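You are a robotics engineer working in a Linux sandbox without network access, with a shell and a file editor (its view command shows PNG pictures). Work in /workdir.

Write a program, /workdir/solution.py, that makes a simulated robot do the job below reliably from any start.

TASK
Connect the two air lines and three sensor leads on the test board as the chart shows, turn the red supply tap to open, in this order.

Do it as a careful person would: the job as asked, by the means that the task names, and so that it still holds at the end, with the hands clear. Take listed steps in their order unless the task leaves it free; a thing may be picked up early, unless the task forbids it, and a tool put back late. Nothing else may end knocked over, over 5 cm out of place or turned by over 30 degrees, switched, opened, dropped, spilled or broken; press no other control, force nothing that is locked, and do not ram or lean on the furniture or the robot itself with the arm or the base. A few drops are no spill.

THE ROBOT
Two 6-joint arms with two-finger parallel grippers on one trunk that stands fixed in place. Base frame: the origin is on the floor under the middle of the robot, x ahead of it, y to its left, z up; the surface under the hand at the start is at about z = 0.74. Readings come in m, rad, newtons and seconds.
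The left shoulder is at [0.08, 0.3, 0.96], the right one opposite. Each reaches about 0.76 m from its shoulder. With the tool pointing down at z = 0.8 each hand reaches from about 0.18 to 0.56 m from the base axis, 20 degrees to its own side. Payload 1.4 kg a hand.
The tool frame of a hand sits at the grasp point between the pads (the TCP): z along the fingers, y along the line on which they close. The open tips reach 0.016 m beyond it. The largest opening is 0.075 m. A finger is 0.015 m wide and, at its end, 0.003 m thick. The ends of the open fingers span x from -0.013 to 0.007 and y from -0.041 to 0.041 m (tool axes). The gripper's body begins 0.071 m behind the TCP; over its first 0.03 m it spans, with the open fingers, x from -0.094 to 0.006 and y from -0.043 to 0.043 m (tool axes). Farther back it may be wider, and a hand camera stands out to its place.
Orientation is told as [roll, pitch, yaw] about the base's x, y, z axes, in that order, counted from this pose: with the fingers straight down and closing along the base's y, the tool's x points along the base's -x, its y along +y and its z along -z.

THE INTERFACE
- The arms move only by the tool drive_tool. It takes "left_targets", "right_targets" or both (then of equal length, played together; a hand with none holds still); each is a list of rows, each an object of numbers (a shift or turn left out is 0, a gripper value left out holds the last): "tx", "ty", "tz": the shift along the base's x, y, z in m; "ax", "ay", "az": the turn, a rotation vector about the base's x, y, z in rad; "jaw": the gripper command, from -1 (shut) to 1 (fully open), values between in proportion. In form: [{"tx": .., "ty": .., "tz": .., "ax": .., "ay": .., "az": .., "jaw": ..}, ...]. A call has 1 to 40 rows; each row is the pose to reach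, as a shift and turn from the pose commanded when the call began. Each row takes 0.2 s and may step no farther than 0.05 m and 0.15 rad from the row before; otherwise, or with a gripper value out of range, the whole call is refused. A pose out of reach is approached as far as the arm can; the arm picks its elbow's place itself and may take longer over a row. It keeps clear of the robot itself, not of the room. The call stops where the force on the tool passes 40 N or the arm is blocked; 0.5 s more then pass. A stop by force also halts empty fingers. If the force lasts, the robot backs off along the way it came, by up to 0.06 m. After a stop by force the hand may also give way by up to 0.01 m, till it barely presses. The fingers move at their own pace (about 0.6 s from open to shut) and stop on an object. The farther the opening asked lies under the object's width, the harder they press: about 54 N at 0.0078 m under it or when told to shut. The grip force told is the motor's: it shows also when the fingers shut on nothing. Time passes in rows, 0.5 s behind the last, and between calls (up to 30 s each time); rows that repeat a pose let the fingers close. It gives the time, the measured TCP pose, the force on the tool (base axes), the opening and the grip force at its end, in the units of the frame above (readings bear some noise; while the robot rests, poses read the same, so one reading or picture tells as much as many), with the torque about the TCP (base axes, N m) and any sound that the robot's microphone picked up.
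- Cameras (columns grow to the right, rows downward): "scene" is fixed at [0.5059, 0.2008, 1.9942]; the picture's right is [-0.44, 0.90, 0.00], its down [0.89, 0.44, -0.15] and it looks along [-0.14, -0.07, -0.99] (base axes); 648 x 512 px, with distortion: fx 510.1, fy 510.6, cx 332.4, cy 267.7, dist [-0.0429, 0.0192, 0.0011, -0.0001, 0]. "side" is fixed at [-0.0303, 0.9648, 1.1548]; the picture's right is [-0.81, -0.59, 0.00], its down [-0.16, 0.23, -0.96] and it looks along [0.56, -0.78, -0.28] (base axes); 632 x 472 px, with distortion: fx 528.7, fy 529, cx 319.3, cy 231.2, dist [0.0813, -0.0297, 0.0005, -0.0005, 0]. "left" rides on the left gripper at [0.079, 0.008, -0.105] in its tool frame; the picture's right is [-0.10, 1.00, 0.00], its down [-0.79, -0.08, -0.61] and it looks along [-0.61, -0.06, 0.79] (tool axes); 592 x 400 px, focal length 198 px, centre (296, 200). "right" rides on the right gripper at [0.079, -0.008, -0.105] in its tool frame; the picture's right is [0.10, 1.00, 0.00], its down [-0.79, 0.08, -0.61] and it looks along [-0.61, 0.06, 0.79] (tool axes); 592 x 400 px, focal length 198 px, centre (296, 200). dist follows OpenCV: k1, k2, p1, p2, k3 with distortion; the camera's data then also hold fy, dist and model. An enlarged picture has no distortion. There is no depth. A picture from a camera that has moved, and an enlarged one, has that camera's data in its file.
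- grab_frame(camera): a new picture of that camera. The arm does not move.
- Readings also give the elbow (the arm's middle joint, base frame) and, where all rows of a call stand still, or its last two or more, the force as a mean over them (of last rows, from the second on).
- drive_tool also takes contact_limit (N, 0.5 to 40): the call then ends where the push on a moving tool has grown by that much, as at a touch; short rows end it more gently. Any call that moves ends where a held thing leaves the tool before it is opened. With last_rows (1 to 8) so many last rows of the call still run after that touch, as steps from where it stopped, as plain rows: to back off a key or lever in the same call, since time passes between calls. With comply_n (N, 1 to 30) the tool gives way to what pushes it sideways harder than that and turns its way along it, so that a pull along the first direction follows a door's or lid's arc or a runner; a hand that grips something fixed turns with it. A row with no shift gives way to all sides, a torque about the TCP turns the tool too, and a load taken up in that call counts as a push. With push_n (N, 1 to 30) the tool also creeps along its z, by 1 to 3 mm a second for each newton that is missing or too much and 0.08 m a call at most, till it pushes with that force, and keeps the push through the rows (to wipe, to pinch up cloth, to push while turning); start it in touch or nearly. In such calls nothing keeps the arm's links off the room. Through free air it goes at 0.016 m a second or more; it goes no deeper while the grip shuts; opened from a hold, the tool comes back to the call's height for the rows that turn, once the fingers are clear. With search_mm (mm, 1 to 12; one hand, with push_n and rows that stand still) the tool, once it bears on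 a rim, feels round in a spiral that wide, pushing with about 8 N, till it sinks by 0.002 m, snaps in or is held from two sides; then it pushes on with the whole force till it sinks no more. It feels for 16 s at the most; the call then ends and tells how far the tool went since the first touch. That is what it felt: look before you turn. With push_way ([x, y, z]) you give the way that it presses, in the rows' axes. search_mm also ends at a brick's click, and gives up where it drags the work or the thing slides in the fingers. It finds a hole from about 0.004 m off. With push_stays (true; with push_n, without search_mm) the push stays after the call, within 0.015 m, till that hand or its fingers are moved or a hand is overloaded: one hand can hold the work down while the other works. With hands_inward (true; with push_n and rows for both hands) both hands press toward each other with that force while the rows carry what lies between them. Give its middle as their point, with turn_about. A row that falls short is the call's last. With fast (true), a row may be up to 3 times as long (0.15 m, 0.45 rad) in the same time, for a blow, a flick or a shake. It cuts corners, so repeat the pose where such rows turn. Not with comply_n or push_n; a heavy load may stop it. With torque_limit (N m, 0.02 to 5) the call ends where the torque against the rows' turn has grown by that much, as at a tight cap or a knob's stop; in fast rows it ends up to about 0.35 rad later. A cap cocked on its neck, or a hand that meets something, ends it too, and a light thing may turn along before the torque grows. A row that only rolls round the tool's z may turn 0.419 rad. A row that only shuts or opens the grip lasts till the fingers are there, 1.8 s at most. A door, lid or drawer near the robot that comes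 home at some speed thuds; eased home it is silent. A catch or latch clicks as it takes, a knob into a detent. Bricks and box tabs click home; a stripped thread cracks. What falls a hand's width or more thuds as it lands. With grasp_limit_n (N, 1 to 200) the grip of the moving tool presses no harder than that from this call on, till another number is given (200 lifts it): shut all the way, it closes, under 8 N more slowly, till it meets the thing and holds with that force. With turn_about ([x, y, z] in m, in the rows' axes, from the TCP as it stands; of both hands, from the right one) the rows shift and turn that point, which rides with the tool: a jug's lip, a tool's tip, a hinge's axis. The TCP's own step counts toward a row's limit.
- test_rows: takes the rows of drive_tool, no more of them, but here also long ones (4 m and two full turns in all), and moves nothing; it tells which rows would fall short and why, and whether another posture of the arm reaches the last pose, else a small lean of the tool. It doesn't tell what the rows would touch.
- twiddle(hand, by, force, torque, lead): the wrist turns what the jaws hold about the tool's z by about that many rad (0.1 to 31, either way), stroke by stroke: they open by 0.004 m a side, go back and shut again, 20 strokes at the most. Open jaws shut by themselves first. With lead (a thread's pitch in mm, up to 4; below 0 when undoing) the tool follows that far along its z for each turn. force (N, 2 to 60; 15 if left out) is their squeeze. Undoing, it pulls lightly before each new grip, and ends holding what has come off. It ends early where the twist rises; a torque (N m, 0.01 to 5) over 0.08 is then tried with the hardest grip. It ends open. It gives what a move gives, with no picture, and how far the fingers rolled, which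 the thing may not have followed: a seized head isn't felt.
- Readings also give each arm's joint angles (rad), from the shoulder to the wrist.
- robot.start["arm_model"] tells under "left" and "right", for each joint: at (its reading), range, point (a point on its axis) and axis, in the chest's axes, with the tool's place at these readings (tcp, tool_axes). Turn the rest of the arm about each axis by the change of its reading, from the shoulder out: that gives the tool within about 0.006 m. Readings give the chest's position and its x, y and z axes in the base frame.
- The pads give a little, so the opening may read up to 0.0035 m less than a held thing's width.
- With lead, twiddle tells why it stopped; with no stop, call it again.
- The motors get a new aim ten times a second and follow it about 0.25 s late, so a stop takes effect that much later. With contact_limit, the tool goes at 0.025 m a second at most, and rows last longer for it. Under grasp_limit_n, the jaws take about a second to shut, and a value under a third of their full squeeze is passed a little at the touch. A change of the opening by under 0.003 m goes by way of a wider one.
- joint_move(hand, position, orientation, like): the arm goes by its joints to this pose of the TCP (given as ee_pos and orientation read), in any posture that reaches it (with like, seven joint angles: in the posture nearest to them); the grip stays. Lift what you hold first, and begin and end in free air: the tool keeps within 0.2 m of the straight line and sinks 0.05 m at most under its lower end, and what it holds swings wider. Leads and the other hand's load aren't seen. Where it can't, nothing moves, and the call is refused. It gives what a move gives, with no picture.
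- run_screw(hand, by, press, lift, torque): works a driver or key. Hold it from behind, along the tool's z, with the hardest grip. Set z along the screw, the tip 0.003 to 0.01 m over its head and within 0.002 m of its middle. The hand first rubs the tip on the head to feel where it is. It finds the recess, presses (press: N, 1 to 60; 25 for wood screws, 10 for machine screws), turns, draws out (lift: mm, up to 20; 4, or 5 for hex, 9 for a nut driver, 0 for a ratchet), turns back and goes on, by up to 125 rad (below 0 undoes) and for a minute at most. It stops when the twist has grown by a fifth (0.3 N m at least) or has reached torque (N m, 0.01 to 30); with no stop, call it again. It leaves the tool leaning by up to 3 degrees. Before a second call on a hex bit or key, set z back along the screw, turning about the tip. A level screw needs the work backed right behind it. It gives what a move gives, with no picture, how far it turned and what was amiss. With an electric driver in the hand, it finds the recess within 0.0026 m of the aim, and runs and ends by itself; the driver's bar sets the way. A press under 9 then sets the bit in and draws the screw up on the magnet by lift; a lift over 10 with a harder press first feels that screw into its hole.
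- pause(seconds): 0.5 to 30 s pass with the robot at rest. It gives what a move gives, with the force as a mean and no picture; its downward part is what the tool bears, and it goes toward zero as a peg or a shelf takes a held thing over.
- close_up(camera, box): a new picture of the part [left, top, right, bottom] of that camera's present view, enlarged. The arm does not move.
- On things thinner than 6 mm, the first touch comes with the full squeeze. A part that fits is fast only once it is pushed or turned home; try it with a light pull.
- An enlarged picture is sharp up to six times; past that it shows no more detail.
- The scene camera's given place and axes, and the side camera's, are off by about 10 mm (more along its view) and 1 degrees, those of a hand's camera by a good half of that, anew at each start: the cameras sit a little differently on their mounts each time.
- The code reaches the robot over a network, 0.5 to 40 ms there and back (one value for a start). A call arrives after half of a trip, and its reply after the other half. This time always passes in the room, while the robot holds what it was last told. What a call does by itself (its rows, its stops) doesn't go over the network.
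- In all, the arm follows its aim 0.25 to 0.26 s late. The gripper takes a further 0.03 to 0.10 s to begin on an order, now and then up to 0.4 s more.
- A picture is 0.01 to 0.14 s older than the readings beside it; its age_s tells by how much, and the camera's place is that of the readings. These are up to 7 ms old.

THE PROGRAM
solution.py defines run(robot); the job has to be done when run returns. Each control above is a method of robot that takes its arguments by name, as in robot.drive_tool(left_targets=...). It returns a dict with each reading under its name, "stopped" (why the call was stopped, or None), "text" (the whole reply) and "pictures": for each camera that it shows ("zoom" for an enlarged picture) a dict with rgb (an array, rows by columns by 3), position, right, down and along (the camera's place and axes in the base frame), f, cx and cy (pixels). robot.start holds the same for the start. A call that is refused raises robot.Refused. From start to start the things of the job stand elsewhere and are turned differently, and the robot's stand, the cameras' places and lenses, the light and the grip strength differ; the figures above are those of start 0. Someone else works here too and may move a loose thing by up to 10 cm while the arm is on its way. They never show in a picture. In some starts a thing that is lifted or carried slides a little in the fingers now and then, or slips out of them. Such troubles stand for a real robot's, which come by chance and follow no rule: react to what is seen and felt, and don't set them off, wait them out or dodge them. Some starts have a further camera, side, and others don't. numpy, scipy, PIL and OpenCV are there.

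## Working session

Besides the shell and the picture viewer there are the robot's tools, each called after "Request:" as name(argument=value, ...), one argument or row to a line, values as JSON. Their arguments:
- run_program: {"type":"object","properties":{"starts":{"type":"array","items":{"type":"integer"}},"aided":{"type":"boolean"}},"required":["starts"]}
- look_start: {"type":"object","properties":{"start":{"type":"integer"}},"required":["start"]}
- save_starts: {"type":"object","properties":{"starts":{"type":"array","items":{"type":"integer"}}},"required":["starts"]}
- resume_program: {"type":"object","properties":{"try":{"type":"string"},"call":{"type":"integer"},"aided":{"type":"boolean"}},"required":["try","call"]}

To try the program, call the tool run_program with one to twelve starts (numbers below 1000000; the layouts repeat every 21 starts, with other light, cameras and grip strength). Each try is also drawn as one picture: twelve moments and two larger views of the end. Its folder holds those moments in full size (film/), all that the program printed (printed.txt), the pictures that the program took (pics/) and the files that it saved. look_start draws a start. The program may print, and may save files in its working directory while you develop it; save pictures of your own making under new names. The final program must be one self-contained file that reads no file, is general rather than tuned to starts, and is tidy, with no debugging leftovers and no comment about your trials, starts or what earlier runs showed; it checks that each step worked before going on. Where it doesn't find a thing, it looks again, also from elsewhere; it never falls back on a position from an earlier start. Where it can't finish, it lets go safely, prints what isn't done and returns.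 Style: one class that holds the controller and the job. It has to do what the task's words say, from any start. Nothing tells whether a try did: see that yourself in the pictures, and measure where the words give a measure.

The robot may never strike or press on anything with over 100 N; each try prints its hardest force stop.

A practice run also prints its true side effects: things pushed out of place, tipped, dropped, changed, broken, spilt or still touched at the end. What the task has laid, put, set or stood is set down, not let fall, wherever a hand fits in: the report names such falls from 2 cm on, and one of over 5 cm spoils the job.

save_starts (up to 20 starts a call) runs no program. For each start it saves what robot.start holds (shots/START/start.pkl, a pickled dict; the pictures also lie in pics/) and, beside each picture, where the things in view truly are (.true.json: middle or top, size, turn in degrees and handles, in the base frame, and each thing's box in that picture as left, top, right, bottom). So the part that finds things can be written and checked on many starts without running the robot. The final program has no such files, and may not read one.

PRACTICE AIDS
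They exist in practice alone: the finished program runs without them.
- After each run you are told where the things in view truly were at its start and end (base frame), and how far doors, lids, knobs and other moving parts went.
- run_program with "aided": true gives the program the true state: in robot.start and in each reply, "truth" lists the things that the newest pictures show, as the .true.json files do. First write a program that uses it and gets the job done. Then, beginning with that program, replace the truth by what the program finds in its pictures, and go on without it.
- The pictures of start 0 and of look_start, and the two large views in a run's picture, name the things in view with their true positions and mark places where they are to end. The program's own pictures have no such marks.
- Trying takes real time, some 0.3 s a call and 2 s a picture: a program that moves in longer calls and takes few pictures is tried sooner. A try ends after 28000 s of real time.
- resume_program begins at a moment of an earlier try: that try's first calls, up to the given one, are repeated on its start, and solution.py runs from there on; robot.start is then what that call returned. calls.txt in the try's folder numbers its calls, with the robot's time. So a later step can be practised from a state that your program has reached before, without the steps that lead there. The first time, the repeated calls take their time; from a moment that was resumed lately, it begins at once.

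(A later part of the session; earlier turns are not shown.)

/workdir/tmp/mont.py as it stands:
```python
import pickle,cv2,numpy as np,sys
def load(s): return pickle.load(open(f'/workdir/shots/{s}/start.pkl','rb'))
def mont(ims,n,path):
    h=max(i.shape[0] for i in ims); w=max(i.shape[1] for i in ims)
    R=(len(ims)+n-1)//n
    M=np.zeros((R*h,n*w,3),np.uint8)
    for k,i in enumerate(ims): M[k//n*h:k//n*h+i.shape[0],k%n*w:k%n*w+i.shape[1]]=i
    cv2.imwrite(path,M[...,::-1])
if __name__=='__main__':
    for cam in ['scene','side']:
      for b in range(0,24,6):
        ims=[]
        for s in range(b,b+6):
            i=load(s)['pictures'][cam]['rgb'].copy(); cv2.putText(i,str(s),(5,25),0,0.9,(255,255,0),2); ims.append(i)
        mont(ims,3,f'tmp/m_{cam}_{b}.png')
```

```bash
cd /workdir && cat src/e_job.py tmp/dbg.py tmp/run_dev.py
```

```text
    # -------------------------------------------------------------------------------- plugs

    def is_seated(self, arm, plug):
        """Whether a plug lies where it would if it were in one of its sockets."""
        return any(length(np.cross(plug.rear - self.socket(arm, name), X)) < 18 * MM
                   and abs(self.socket(arm, name)[0] - plug.rear[0] - 35 * MM) < 25 * MM for name in CHART[plug.colour][1:])

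    def search(self, arm, colour, wanted):
        """Looks over the table from several places for the loose plugs of a lead."""
        plugs = []
        middle = self.socket(arm, CHART[colour][1])[1]
        beside = arm.side * 0.42
        spots = [(0.38, beside, -6), (0.52, beside, 12), (0.38, middle, -6), (0.52, beside - arm.side * 0.14, 14),
                 (0.34, beside + arm.side * 0.1, -4), (0.47, beside + arm.side * 0.1, 15)]
        for x, y, pitch in spots:
            self.travel(arm, np.array([x, y, 0.93]), attitude(pitch * DEG), 0.0)
            for rear, axis in plug_spots(self.look(arm), colour)[:4]:
                spot = rear + 11 * MM * axis
                if any(length(spot - p.rear - 11 * MM * p.axis) < 25 * MM for p in plugs):
                    continue
                view = self.look(arm, spot, 4.0)
                for plug in find_plugs(view, colour):
                    dbg('found', colour, plug.rear / MM, bearing(plug.axis) / DEG, plug.score, view=view, plug=plug)  #dbg
                    if plug.score > 0.6 and not self.is_seated(arm, plug) and all(length(plug.rear - p.rear) > 22 * MM for p in plugs):
                        plugs.append(plug)
            if len(plugs) >= wanted:
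                break
        return plugs

    def sight_plug(self, arm, plug, zoom, within):
        """Sees a lying plug afresh from where the hand is now."""
        view = self.look(arm, plug.rear + 11 * MM * plug.axis, zoom)
        near = [p for p in find_plugs(view, plug.colour, plug.rear[2]) if length(p.rear - plug.rear) < within]
        if not near:
            dbg('lost', view=view)  #dbg
            raise Setback(f"the {plug.colour} plug is not where it was")
        plug = min(near, key=lambda p: length(p.rear - plug.rear))
        dbg('sight', plug.rear / MM, bearing(plug.axis) / DEG, plug.axis[2] / DEG, plug.score, view=view, plug=plug)  #dbg
        return plug

    def pick(self, arm, plug, pitch, roll):
        """Closes in on a plug by sight and grips its barrel."""
        position, axes = grip_pose(plug, pitch, roll)
        self.travel(arm, position + 45 * MM * Z, axes, PICK_OPENING)
        plug = self.sight_plug(arm, plug, 2.5, 40 * MM)
        position, axes = grip_pose(plug, pitch, roll)
        self.settle(arm, position + 20 * MM * Z, axes, 3 * MM)
        plug = self.sight_plug(arm, plug, 4.0, 15 * MM)
        for _ in range(3):
            position, axes = grip_pose(plug, pitch, roll)
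            self.move(arm, (position, axes), pace=10 * MM, free=False)
            plug = self.sight_plug(arm, plug, 4.0, 15 * MM)
            miss = self.pose(arm)[0] - grip_pose(plug, pitch, roll)[0]
            dbg('grip miss', miss / MM, self.force(arm))  #dbg
            if length(miss) < 2.5 * MM:
                break
        self.set_fingers(arm, 0.0)
        dbg('width', self.width(arm))  #dbg
        if not self.holds(arm):
            raise Setback(f"the fingers missed the {plug.colour} plug")
        position, axes = self.pose(arm)
        rear, axis = axes.T @ (plug.rear - position), axes.T @ plug.axis
        return SimpleNamespace(colour=plug.colour, rear=rear * [1, 0, 1], axis=unit(axis * [1, 0, 1]))

    def holds(self, arm):
        return 10.5 * MM < self.width(arm) < 17 * MM

    def measure_held(self, arm, held):
        """Measures how the plug lies in the fingers."""
        position, axes = self.pose(arm)
        rear, axis = position + axes @ held.rear, axes @ held.axis
        view = self.look(arm, rear + 15 * MM * axis, 6.0)
        fit = fit_held(view, held.colour, rear, axis)
        dbg('held', axes.T @ (fit.rear - position) / MM, axes.T @ fit.axis, 'was', held.rear / MM, held.axis, fit.score, fit.share, view=view, plug=fit)  #dbg
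        held.rear, held.axis = axes.T @ (fit.rear - position), axes.T @ fit.axis

    def socket_pose(self, arm, held, name, gap, roll):
        """The tool's pose at which the held plug points into a socket, its tip this far from the face."""
        board_axes = arm.board[1] @ turn(roll * X)
        side = unit(Y - held.axis * held.axis[1])
        axes = board_axes @ np.array([held.axis, side, np.cross(held.axis, side)])
        rear = self.socket(arm, name) - board_axes[:, 0] * (gap + plug_shape(held.colour).tip)
        return rear - axes @ held.rear, axes

    def tip_offset(self, arm, held, name):
        """Where the held plug's tip is from a socket, and how it points, in the board's axes."""
        position, axes = self.pose(arm)
        tip = position + axes @ (held.rear + plug_shape(held.colour).tip * held.axis)
        return (tip - self.socket(arm, name)) @ arm.board[1], axes @ held.axis @ arm.board[1]

    def see_socket(self, arm, held, name, doubt):
        position, axes = self.pose(arm)
        view = self.look(arm, self.socket(arm, name), 2.2)
        hide_plug(view, held.colour, position + axes @ held.rear, axes @ held.axis)
        return self.see_board(arm, view, SOCKETS[name] * Y, doubt)

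    def carry(self, arm, held, name, roll):
        """Draws the plug back clear of the board and takes it to the front of its socket."""
        position, axes = self.pose(arm)
        goal, goal_axes = self.socket_pose(arm, held, name, 30 * MM, roll)
        lane = goal[2] + 30 * MM
        poses = [(np.r_[position[:2], lane], axes)]
        if position[0] > goal[0] + 20 * MM:
            poses.append((np.r_[goal[0] + 20 * MM, position[1], lane], axes))
        self.move(arm, *poses, (np.r_[goal[:2], lane], goal_axes), (goal + 10 * MM * Z, goal_axes), pace=15 * MM)

    def enter(self, arm, held, name, roll):
        """Brings the plug's tip into the mouth of its socket along the camera's line of sight.

        On that line an error in the plug's distance from the camera does not make it miss.
        """
        for tries in range(7):
            position, axes = self.socket_pose(arm, held, name, 0.0, roll)
            sight = unit(self.socket(arm, name) - position - axes @ (arm.camera.eye + arm.camera_shift))
            self.move(arm, (position - (14 if tries == 0 else 6) * MM * sight, axes), pace=8 * MM)
            if tries == 0:
                self.measure_held(arm, held)
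            self.see_socket(arm, held, name, 5 * MM if tries < 2 else 2 * MM)
            tip, axis = self.tip_offset(arm, held, name)
            aside = np.cross(tip, sight @ arm.board[1])
            dbg('tip', tip / MM, 'aside', length(aside) / MM, axis[1:] / DEG)  #dbg
            if tries and length(aside) < (0.6 + 0.15 * tries) * MM and length(axis[1:]) < 2 * DEG:
                break
        position, axes = self.socket_pose(arm, held, name, 0.0, roll)
        self.move(arm, (position + 4 * MM * sight, axes), pace=4 * MM, free=False)

    def press(self, arm, held, newtons, rows):
        """Pushes the held plug along the sockets' axis, or pulls it, with a force that has no sideways part."""
        joints = self.joints(arm)
        _, axes, jacobian = forward(arm, joints)
        way = arm.board[1][:, 0] * np.sign(newtons)
        torques = jacobian.T @ np.r_[way, np.cross(axes @ (held.rear + 40 * MM * held.axis), way)] * abs(newtons)
        offset, slack = arm.friction.T
        lead = np.clip(np.linalg.solve(jacobian, np.r_[way, 0, 0, 0]), -1, 1) * slack
        aim = joints + offset + lead + torques / STIFFNESS
        return self.drive(arm, list(np.linspace(arm.aim, aim, rows + 1)[1:]) + [aim])

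    def report(self, arm, held, name, tag):  #dbg
        self.see_socket(arm, held, name, 2 * MM); tip, axis = self.tip_offset(arm, held, name)  #dbg
        dbg(tag, tip / MM, axis[1:] / DEG, self.force(arm), tr(held.colour))  #dbg

    def insert(self, arm, held, name, roll):
        """Pushes the held plug home; tells whether it latched."""
        self.enter(arm, held, name, roll)
        self.report(arm, held, name, 'entered')  #dbg
        self.sounds = ""
        self.press(arm, held, 4, 2)
        self.report(arm, held, name, 'press4')  #dbg
        for newtons in (12, 20, 28):
            self.press(arm, held, newtons, 2)
            self.report(arm, held, name, f'press{newtons}')  #dbg
            if self.sounds:
                break
        self.press(arm, held, 0, 4)
        before = self.pose(arm)[0]
        self.press(arm, held, -3, 2)
        self.report(arm, held, name, 'pulled')  #dbg
        gave = (before - self.pose(arm)[0]) @ arm.board[1][:, 0]
        self.press(arm, held, 0, 1)
        dbg('gave', gave / MM, self.sounds)  #dbg
        return bool(self.sounds)

    def release(self, arm):
        self.set_fingers(arm, 28 * MM)
        position, axes = self.pose(arm)
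        self.move(arm, (position + np.array([-10, 0, 25]) * MM, axes), pace=12 * MM)

    def socket_roll(self, arm, held, name):
        """The least roll about the plug at which the arm can work at this socket."""
        rolls = np.array([0, 8, -8, 16, -16, 24, -24, 32, -32, 40, -40]) * DEG
        spares = [min(spare_reach(arm, *self.socket_pose(arm, held, name, gap, roll)) for gap in (35 * MM, -16 * MM)) for roll in rolls]
        dbg('spares', np.array(spares))  #dbg
        return rolls[np.argmax(np.minimum(spares, 0.35) - 0.2 * np.abs(rolls))]

    def plug_in(self, arm, colour, name, loose):
        """Takes one of the lead's loose plugs to a socket."""
        plugs = self.search(arm, colour, loose)
        dbg('truth', tr(colour))  #dbg
        plans = [(plan_grip(arm, plug), plug) for plug in plugs]
        dbg('plans', [p and (p[0], p[1] / DEG, p[2] / DEG) for p, _ in plans])  #dbg
        plans = [(plan[0] + 100 * arm.side * plug.rear[1], plan, plug) for plan, plug in plans if plan]
        if not plans:
            raise Setback(f"no {colour} plug is within reach")
        _, (_, pitch, roll), plug = min(plans, key=lambda plan: plan[0])
        held = self.pick(arm, plug, pitch, roll)
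        if not fit_to_insert(pitch):
            raise Setback("needs a new grip")
        roll = self.socket_roll(arm, held, name)
        self.carry(arm, held, name, roll)
        self.see_socket(arm, held, name, 20 * MM)
        for _ in range(2):
            if self.insert(arm, held, name, roll):
                self.release(arm)
                self.look_seated(arm, colour, name)
                return
        raise Setback(f"the {colour} plug did not latch in {name}")

    def look_seated(self, arm, colour, name):
        view = self.look(arm, self.socket(arm, name) - 20 * MM * X, 2.5)
        self.see_board(arm, view, SOCKETS[name] * Y, 5 * MM)
        origin, axes = self.socket(arm, name), arm.board[1]
        fit = fit_plug(view, colour, origin - axes[:, 0] * plug_shape(colour).collar, axes[:, 0], (15 * MM, 15 * MM, 15 * MM, 15 * DEG, 15 * DEG))
        dbg('seated', colour, name, (fit.rear - origin) @ axes / MM, (fit.axis @ axes)[1:] / DEG, fit.score, tr(colour), view=view, plug=fit)  #dbg

    def work(self):
        for arm in self.arms.values():
            self.calibrate(arm)
            self.find_board(arm)
            for colour, (hand, *names) in CHART.items():
                if hand == arm.name:
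                    try:
                        for k, name in enumerate(names):
                            dbg('=====', colour, name)  #dbg
                            self.plug_in(arm, colour, name, 2 - k)
                    except Setback as setback:
                        dbg('SETBACK', setback)  #dbg
                        self.release(arm)
            self.travel(arm, np.array([0.33, arm.side * 0.45, 0.92]), attitude(0))


import pickle, os, time
np.set_printoptions(precision=2, suppress=True, linewidth=220)
DBG = SimpleNamespace(n=0, calls=0, clock=0, log=[])
def dbg(*a, view=None, edges=None, good=None, plug=None, marks=None):
    def f(x):
        if isinstance(x, (float, np.floating)): return f'{x:.3g}' if abs(x) < 100 else f'{x:.0f}'
        if isinstance(x, np.ndarray): return '[' + ' '.join(f'{v:.0f}' if np.abs(x).max() > 99 else f'{v:.1f}' if np.abs(x).max() > 1.5 else f'{v:.2f}' for v in x.ravel()) + ']'
        if isinstance(x, (list, tuple)): return '(' + ' '.join(f(v) for v in x) + ')'
        return str(x)
    tag = ''
    if view is not None:
        DBG.n += 1; tag = f'<{DBG.n}>'
        im = np.clip(view.rgb, 0, 255).astype('u1'); im[(view.hidden > 0) & (cv2.erode(view.hidden, np.ones((3, 3), 'u1')) == 0)] = (255, 0, 255)
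        if plug is not None:
            edges = plug_edges(view, plug.colour, plug.rear, plug.axis, seen_from_behind(view, plug.rear, plug.axis)); good = getattr(plug, 'good', None)
            if good is not None and len(good) != len(edges[0]): good = None
            marks = [plug.rear + plug_shape(plug.colour).tip * plug.axis]
        if edges is not None:
            for k, p in enumerate(project(view, edges[0])):
                if np.abs(p).max() < 3000: cv2.circle(im, tuple(np.round(p * 8).astype(int)), 7, (0, 255, 0) if good is None or good[k] else (255, 0, 0), -1, cv2.LINE_AA, 3)
        for m in (marks if marks is not None else []):
            cv2.drawMarker(im, tuple(np.clip(np.round(project(view, m)), -999, 999).astype(int)), (0, 255, 255), cv2.MARKER_CROSS, 9)
        cv2.imwrite(f'd{DBG.n:03d}_{a[0].split()[0]}.jpg', im[..., ::-1], [cv2.IMWRITE_JPEG_QUALITY, 90])
        pickle.dump(dict(tag=a, view={k: (v.astype(np.float16) if k == 'rgb' else v) for k, v in vars(view).items() if k != 'masks'}, plug=plug, now={k: v for k, v in DBG.now.items() if k != 'pictures'}), open(f'd{DBG.n:03d}.pkl', 'wb')) if DBG.keep else None
    print(f'c{DBG.calls} t{DBG.clock:.0f}{tag}', *[f(x) for x in a], flush=True, file=DBG.file)
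DBG.keep = True; DBG.file = open('log.txt', 'w'); DBG.raw = open('raw.pkl', 'wb')
class Proxy:
    def __init__(s, r): s.r = r; s.start = r.start; s.Refused = r.Refused; DBG.now = r.start
    def __getattr__(s, n):
        def call(**k):
            r = getattr(s.r, n)(**k); DBG.calls += 1
            if 'left_ee_pos' in r: DBG.now = r; DBG.clock = r['clock']
            DBG.truth = r.get('truth')
            pickle.dump((DBG.calls, n, k, {a: b for a, b in r.items() if a != 'pictures'}), DBG.raw); DBG.raw.flush()
            if n == 'drive_tool':
                odd = [l for l in r['text'].split('\n') if l.strip() and not l.startswith(('left', 'right', 'clock', 'chest', 'truth', 'stops so far', 'heard'))]
                if odd: dbg('TEXT', odd)
            if r.get('stopped'): dbg('STOPPED', r['stopped'])
            for key in r:
                if 'sound' in key or 'hear' in key: dbg('SOUND', key, r[key])
            return r
        return call
def tr(word):
    return [(*[round(c * 1000) for c in t['centre']], round(t.get('yaw', 0) + 90)) for t in (DBG.truth or []) if word in t['name'] and 'plug' in t['name']]
DBG.verbose = False
def run(robot):
    BoardJob(Proxy(robot)).work()
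```

```bash
cd /workdir && ls runs runs/009_start0 | head -80; cat tmp/v.py tmp/mp.py tmp/raw.py tmp/recon.py; grep -n "=====\|SETBACK\|lost\|STOPPED\|found\|plans\|truth" runs/009_start0/log.txt | cut -c1-220
```

```text
runs:
003_start0
004_start4
005_start0
005_start1
005_start10
005_start11
005_start12
005_start2
005_start3
005_start5
005_start6
005_start7
005_start8
005_start9
006_start4
007_start0
007_start4
008_start4
009_start0
009_start1
009_start4

runs/009_start0:
calls.txt
d001.pkl
d001_board.jpg
d002.pkl
d002_found.jpg
d003.pkl
d003_found.jpg
d004.pkl
d004_sight.jpg
d005.pkl
d005_sight.jpg
d006.pkl
d006_lost.jpg
d007.pkl
d007_found.jpg
d008.pkl
d008_found.jpg
d009.pkl
d009_found.jpg
d010.pkl
d010_sight.jpg
d011.pkl
d011_lost.jpg
d012.pkl
d012_board.jpg
d013.pkl
d013_found.jpg
d014.pkl
d014_found.jpg
d015.pkl
d015_sight.jpg
d016.pkl
d016_sight.jpg
d017.pkl
d017_sight.jpg
d018.pkl
d018_board.jpg
d019.pkl
d019_held.jpg
d020.pkl
d020_board.jpg
d021.pkl
d021_board.jpg
d022.pkl
d022_board.jpg
d023.pkl
d023_board.jpg
d024.pkl
d024_board.jpg
d025.pkl
d025_board.jpg
d026.pkl
d026_board.jpg
d027.pkl
d027_board.jpg
d028.pkl
import pickle,sys,glob
for f in ['a_head','b_vis']: exec(compile(open(f'/workdir/src/{f}.py').read(),f,'exec'))
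sys.path.insert(0,'/workdir/tmp')
from mont import mont
np.set_printoptions(precision=2,suppress=True,linewidth=200)
def rpose(r,h): return np.array(r[h+'_ee_pos']), Rotation.from_euler('xyz',r[h+'_orientation']).as_matrix()@TOOL_DOWN
def eview(e):
    h=e['k']['camera']; v=make_view(list(e['r']['pictures'].values())[0]); hide_hand(v,*rpose(e['last'],h),e['last'][h+'_width']); return v
def draw(v,edges,good=None,im=None,sc=1):
    if im is None:
        im=np.clip(v.rgb,0,255).astype('u1'); im[(v.hidden>0)&(cv2.erode(v.hidden,np.ones((3,3),'u1'))==0)]=(255,0,255); im=cv2.resize(im,None,fx=sc,fy=sc,interpolation=cv2.INTER_CUBIC)
    if edges is not None:
      for k,p in enumerate(project(v,edges[0])):
        if np.abs(p).max()<3000: cv2.circle(im,tuple(np.round(((p+.5)*sc-.5)*8).astype(int)),7,(0,255,0) if good is None or good[k] else (255,0,0),-1,cv2.LINE_AA,3)
    return im
def dload(path):
    d=pickle.load(open(path,'rb')); v=SimpleNamespace(**d['view']); v.rgb=v.rgb.astype(np.float32); v.masks={}; d['v']=v; return d
import sys,cv2,numpy as np,os
# usage: mp.py out ncols scale files...
out,n,sc=sys.argv[1],int(sys.argv[2]),float(sys.argv[3]); ims=[]
for f in sys.argv[4:]:
    i=cv2.imread(f); i=cv2.resize(i,None,fx=sc,fy=sc,interpolation=cv2.INTER_AREA if sc<1 else cv2.INTER_CUBIC); cv2.putText(i,os.path.basename(f)[:-4],(3,14),0,0.5,(0,255,255),1); ims.append(i)
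h=max(i.shape[0] for i in ims); w=max(i.shape[1] for i in ims)
M=np.zeros(((len(ims)+n-1)//n*h,n*w,3),np.uint8)
for k,i in enumerate(ims): M[k//n*h:k//n*h+i.shape[0],k%n*w:k%n*w+i.shape[1]]=i
cv2.imwrite(out,M)
import pickle
def raw(d):
    f=open(d+'/raw.pkl','rb'); out={}
    while True:
        try: c,n,k,r=pickle.load(f); out[c]=(n,k,r)
        except EOFError: return out
exec(open('/workdir/tmp/v.py').read()); exec(open('/workdir/src/c_kin.py').read())
from raw import raw
def recon(run,start):
    R=raw(run); st=pickle.load(open(f'/workdir/shots/{start}/start.pkl','rb')); out={'left':[],'right':[]}
    for h in out:
        a=make_arm(st,h); a.limits=np.array(st['arm_model'][h]['range'])[JOINTS].T; p,Rm=rpose(st,h); q=solve(a,p,Rm,a.at)[0]; qc=q.copy()
        for c in sorted(R):
            n,k,r=R[c]
            if n!='drive_tool' or h+'_targets' not in k: continue
            path=[qc]
            for row in k[h+'_targets']:
                pp=p+[row['tx'],row['ty'],row['tz']]; RR=turn([row['ax'],row['ay'],row['az']])@Rm; path.append(solve(a,pp,RR,path[-1])[0])
            q0=q; q=solve(a,*rpose(r,h),np.array(r[h+'_joint angles'])[JOINTS])[0]
            out[h].append(dict(c=c,path=np.array(path),q0=q0,q=q,stopped=r['stopped'],F=np.array(r.get(h+'_mean force',r[h+'_wrist_force'])),w=r[h+'_width'],p=rpose(r,h)[0],t=r['clock'],arm=a))
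            p,Rm=(rpose(r,h) if r['stopped'] else (pp,RR)); qc=q.copy() if r['stopped'] else path[-1]
    return out
3:c7 t6 ===== blue OPEN
4:c10 t10<2> found blue [381 489 743] -11.3 1
5:c10 t10<3> found blue [371 439 744] -10.9 1
6:c12 t10 truth ((411 485 747 -12) (400 436 747 -12))
7:c12 t10 plans ((0 28 0) (0 28 0))
10:c18 t17<6> lost
11:c18 t17 SETBACK the blue plug is not where it was
12:c20 t20 ===== red SHUT
13:c23 t23<7> found red [588 505 733] 31.5 1
14:c27 t26<8> found red [618 456 736] 31.7 1
15:c27 t26<9> found red [591 499 738] 31.2 1
16:c27 t26 truth ((614 511 747 30) (639 468 747 30))
17:c27 t26 plans ((0 28 0) (4 24 0))
19:c28 t31 STOPPED stopped in row 21 (left hand): the arm was blocked (hand on something outside); the commanded pose is now the measured one
24:c33 t35<11> lost
25:c33 t35 SETBACK the red plug is not where it was
30:c43 t49 ===== yellow JAW
31:c46 t52<13> found yellow [588 -202 742] 23.5 0.976
32:c46 t52<14> found yellow [605 -251 743] 22.8 0.966
33:c46 t52 truth ((592 -201 747 24) (613 -246 747 24))
34:c46 t52 plans ((0 28 0) (0 28 0))
64:c77 t83 STOPPED stopped in row 3 (right hand): the arm was blocked; the commanded pose is now the measured one
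74:c85 t90 ===== yellow X1
75:c88 t94<34> found yellow [568 -239 743] -10.6 0.989
76:c89 t94 truth ((432 -96 782 0) (578 -245 748 -9))
77:c89 t94 plans ((0 28 0))
109:c123 t129 STOPPED stopped in row 3 (right hand): the arm was blocked; the commanded pose is now the measured one
139:c152 t150 STOPPED stopped in row 3 (right hand): the arm was blocked; the commanded pose is now the measured one
145:c157 t154 SETBACK the yellow plug did not latch in X1
146:c159 t157 ===== green CAP
149:c164 t164<67> found green [615 -338 741] 31 1
150:c164 t164<68> found green [643 -382 739] 30.5 1
151:c164 t164 truth ((621 -338 747 32) (647 -380 747 32))
152:c164 t164 plans ((0 28 0) (4 32 0))
183:c198 t202 ===== green X2
184:c201 t206<84> found green [483 -302 743] -40 0.998
185:c201 t206 truth ((433 -40 782 -1) (494 -317 748 -38))
186:c201 t206 plans ((0 28 0))
218:c235 t241 STOPPED stopped in row 3 (right hand): the arm was blocked; the commanded pose is now the measured one
251:c268 t265 ===== grey END
253:c271 t269<117> found grey [307 -31 749] 106 0.73
254:c271 t269<118> found grey [303 -21 748] -59.5 0.503
255:c272 t269<119> found grey [461 -352 742] -48.3 0.978
256:c274 t269 truth ((296 -38 750 109) (472 -368 748 -46))
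257:c274 t269 plans ((0 28 0) (0 28 0))
261:c282 t282<122> lost
262:c282 t282 SETBACK the grey plug is not where it was
```

View /workdir/start0/pics/000_scene.png

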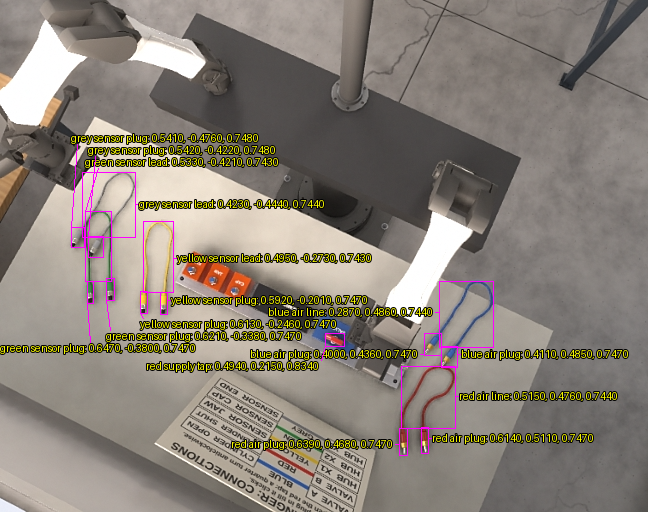

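```bash
cd /workdir && grep -n "lost" runs/009_start*/log.txt; sed -n 3,30p runs/009_start0/log.txt | cut -c1-200; python3 tmp/mp.py tmp/m.png 3 0.75 runs/009_start0/d00[456]*.jpg runs/009_start0/d01[01]*.jpg runs/009_start0/d12[12]*.jpg runs/009_start1/*lost.jpg runs/009_start4/*lost.jpg
```

```text
runs/009_start0/log.txt:10:c18 t17<6> lost
runs/009_start0/log.txt:24:c33 t35<11> lost
runs/009_start0/log.txt:261:c282 t282<122> lost
runs/009_start1/log.txt:81:c84 t78<39> lost
runs/009_start4/log.txt:139:c141 t130<69> lost
runs/009_start4/log.txt:250:c264 t260<122> lost
c7 t6 ===== blue OPEN
c10 t10<2> found blue [381 489 743] -11.3 1
c10 t10<3> found blue [371 439 744] -10.9 1
c12 t10 truth ((411 485 747 -12) (400 436 747 -12))
c12 t10 plans ((0 28 0) (0 28 0))
c14 t14<4> sight [380 438 741] -10.8 -0.168 0.969
c16 t16<5> sight [381 438 743] -11 -1.31 0.913
c18 t17<6> lost
c18 t17 SETBACK the blue plug is not where it was
c20 t20 ===== red SHUT
c23 t23<7> found red [588 505 733] 31.5 1
c27 t26<8> found red [618 456 736] 31.7 1
c27 t26<9> found red [591 499 738] 31.2 1
c27 t26 truth ((614 511 747 30) (639 468 747 30))
c27 t26 plans ((0 28 0) (4 24 0))
c28 t31 TEXT (stopped in row 21 (left hand): the arm was blocked (hand on something outside); the commanded pose is now the measured one)
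c28 t31 STOPPED stopped in row 21 (left hand): the arm was blocked (hand on something outside); the commanded pose is now the measured one
c29 t31<10> sight [615 456 731] 31.8 -0.842 0.919
c30 t32   lag [-5.0 -10.0 -13.0 -64.0 14.0 -7.0] exp [-7.0 -23.0 15.0 -17.0 14.0 -12.0] miss [-16.3 -3.1 -3.8]
c31 t34   lag [3.0 -14.0 69.0 -8.0 10.0 6.0] exp [7.0 23.0 -15.0 -17.0 14.0 12.0] miss [16.6 2.7 6.0]
c32 t35   lag [-5.0 -30.0 2.0 53.0 -12.0 -9.0] exp [-7.0 -23.0 15.0 17.0 -14.0 -12.0] miss [3.1 1.8 -6.4]
c33 t35<11> lost
c33 t35 SETBACK the red plug is not where it was
c35 t38   lag [-6.0 -25.0 -6.0 -5.0 -12.0 -12.0] exp [-7.0 -23.0 15.0 -16.0 -14.0 -12.0] miss [-3.7 -1.1 -7.4]
c36 t42   lag [-7.0 -9.0 12.0 -6.0 5.0 -17.0] exp [-6.0 -25.0 -5.0 17.0 14.0 -12.0] miss [-0.6 0.8 9.1]
c40 t47 calibrate right ([5.5 1.5 -4.0] [5.8 1.4 -3.9])
c43 t49<12> board 296 0.871 [22.1 -9.3 -1.6] [2.3 2.3 -0.8]
c43 t49 ===== yellow JAW
```

View /workdir/tmp/m.png

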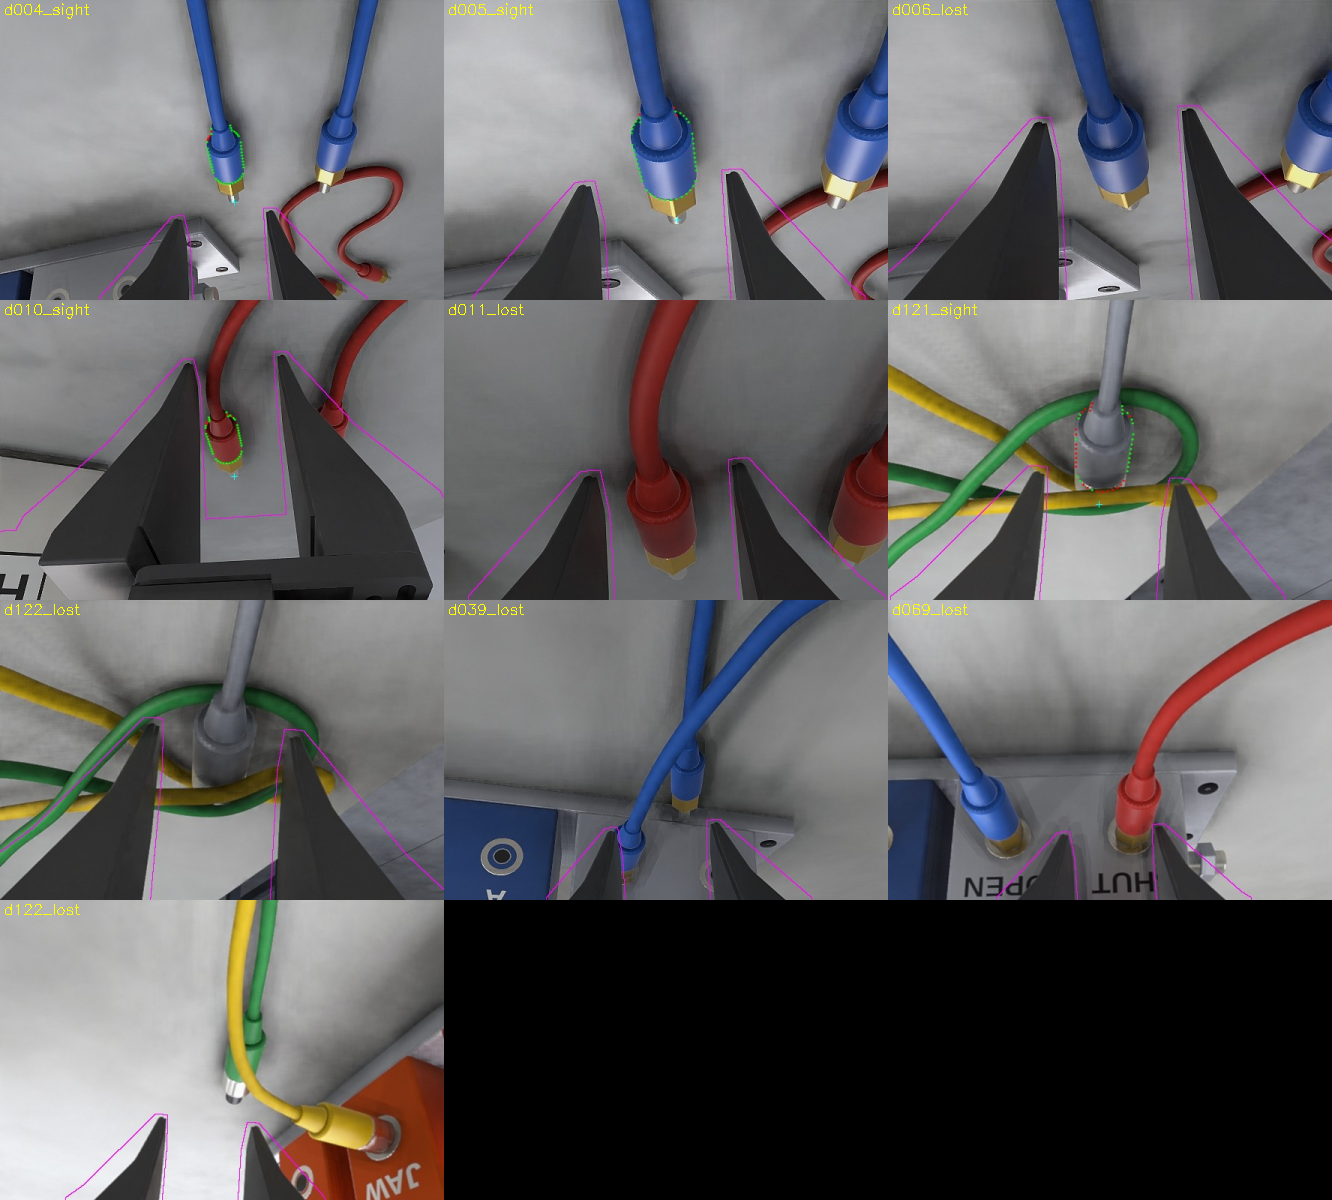

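```bash
cd /workdir && ls runs/009_start0/film runs/009_start0/*.png runs/009_start0/pics | head -40; python3 -c "
import pickle,numpy as np
s=pickle.load(open('shots/0/start.pkl','rb'));print(s['arm_model']['left'])"
```

```text
runs/009_start0/film.png

runs/009_start0/film:
00_0s.png
01_20s.png
02_38s.png
03_58s.png
04_80s.png
05_99s.png
06_124s.png
07_146s.png
08_171s.png
09_206s.png
10_249s.png
11_291s.png

runs/009_start0/pics:
000_left.json
000_left.png
000_right.json
000_right.png
000_scene.json
000_scene.png
000_side.json
000_side.png
002_zoom.json
002_zoom.png
004_zoom.json
004_zoom.png
007_left.json
007_left.png
008_zoom.json
008_zoom.png
010_left.json
010_left.png
011_zoom.json
011_zoom.png
012_zoom.json
012_zoom.png
013_zoom.json
{'at': [0.00733, 0.46496, 0.0, 1.6366, 1.03673, 1.57917, -0.01274], 'range': [[-2.58309, 3.01942], [-1.53589, 2.05949], [0.0, 0.0], [0.03491, 3.05433], [-1.53589, 1.53589], [0.03491, 3.10669], [-2.05949, 2.05949]], 'point': [[0.06, 0.3, -0.0409], [0.08, 0.2998, 0.0], [0.08, 0.2998, 0.0], [0.1984, 0.299, 0.236], [0.44, 0.2972, 0.1637], [0.4798, 0.2969, 0.0898], [0.4404, 0.2975, 0.0544]], 'axis': [[0.0, 0.0, -1.0], [0.0073, 1.0, 0.0], [0.0, 0.0, 0.0], [0.0073, 1.0, 0.0], [0.0073, 1.0, 0.0], [1.0, -0.0073, 0.0034], [-0.0034, -0.0083, 1.0]], 'slides': [False, False, False, False, False, False, False], 'tcp': [0.3969, 0.2995, -0.0767], 'tool_axes': [[-0.9998, 0.0201, -0.0033], [0.0201, 0.9998, 0.0084], [0.0034, 0.0083, -1.0]]}
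```

```bash
cd /workdir && python3 tmp/mp.py tmp/m.png 3 0.8 runs/009_start0/film/{07,09,11}*.png runs/009_start1/film/{05,08,11}*.png runs/009_start4/film/{04,08,11}*.png; python3 -c "
import cv2;print(cv2.imread('tmp/m.png').shape)"
```

```text
(960, 1536, 3)
```

View /workdir/tmp/m.png

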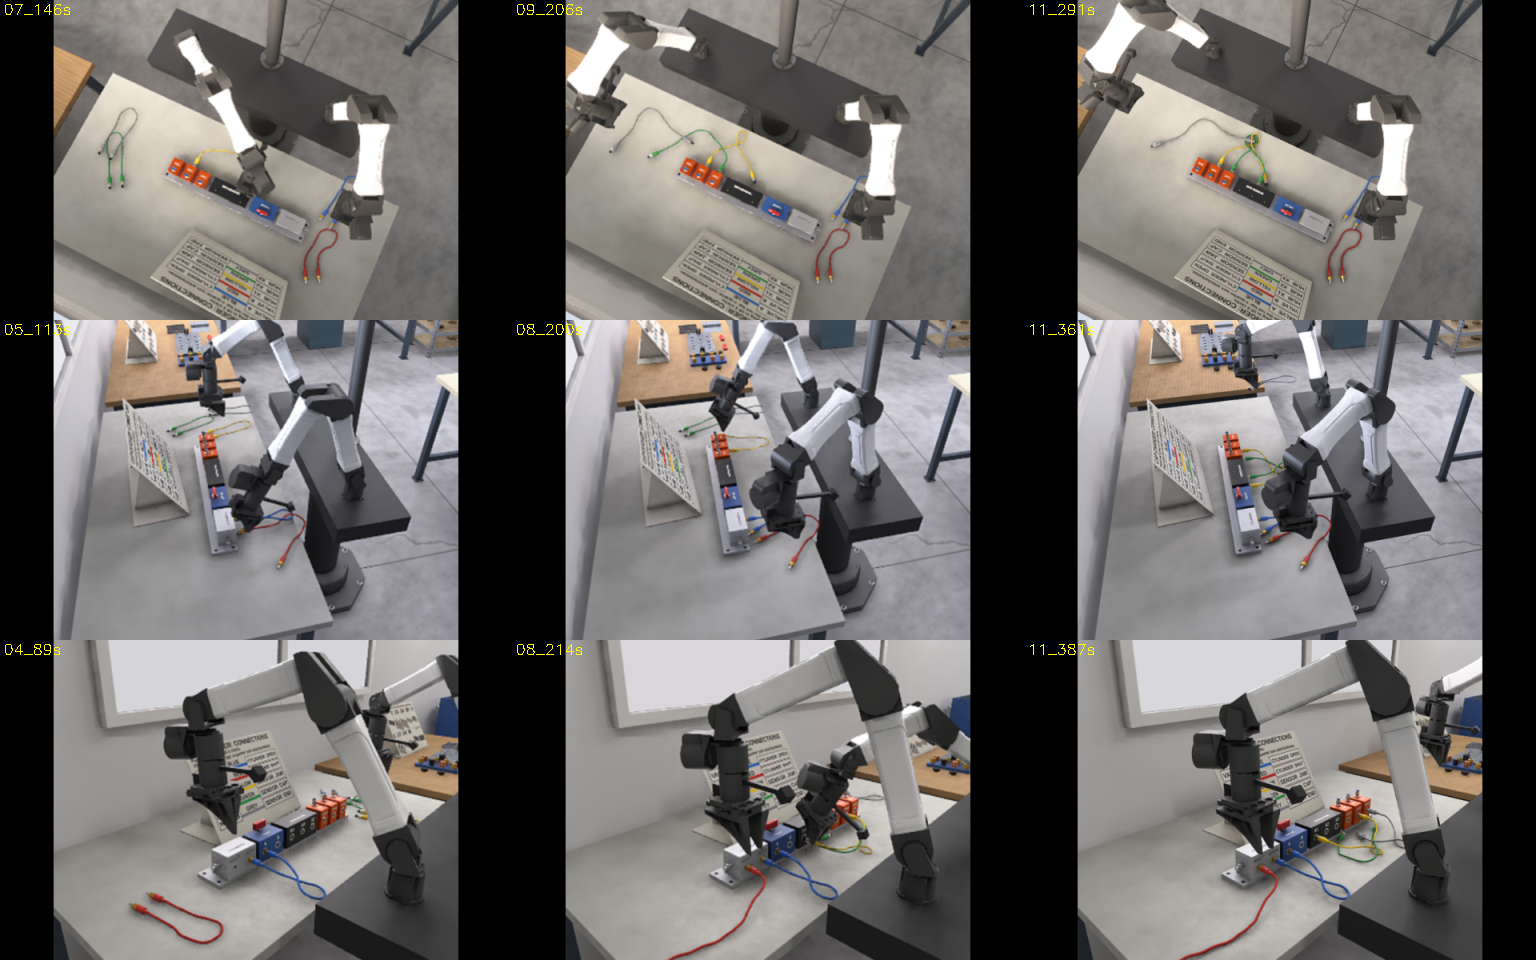

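```bash
cd /workdir && cat > tmp/top.py <<'E'
import pickle,sys,numpy as np,cv2
def top(pic,x0=0.15,x1=0.75,y0=-0.72,y1=0.78,res=0.002,z=0.745):
    xs=np.arange(x1,x0,-res); ys=np.arange(y1,y0,-res)
    P=np.stack(np.broadcast_arrays(xs[:,None],ys[None,:],z),-1).reshape(-1,3)
    A=np.array([pic['right'],pic['down'],pic['along']]); L=(P-pic['position'])@A.T
    K=np.array([[pic['f'],0,pic['cx']],[0,pic.get('fy',pic['f']),pic['cy']],[0,0,1.]])
    uv=cv2.projectPoints(L,np.zeros(3),np.zeros(3),K,np.array(pic.get('dist',[0]*5),float))[0].reshape(len(xs),len(ys),2).astype('f4')
    return cv2.remap(pic['rgb'],uv,None,cv2.INTER_CUBIC)
if __name__=='__main__':
    ims=[]
    for s in map(int,sys.argv[1:]):
        st=pickle.load(open(f'/workdir/shots/{s}/start.pkl','rb'))
        im=top(st['pictures']['scene'],res=0.0024)[...,::-1].copy(); cv2.putText(im,str(s),(5,20),0,0.7,(0,255,255),2); ims.append(im)
    while len(ims)%3: ims.append(ims[0]*0)
    cv2.imwrite('/workdir/tmp/m.png',np.vstack([np.hstack(ims[i:i+3]) for i in range(0,len(ims),3)]))
E
python3 tmp/top.py $(seq 0 20)
```

```text
(no output)
```

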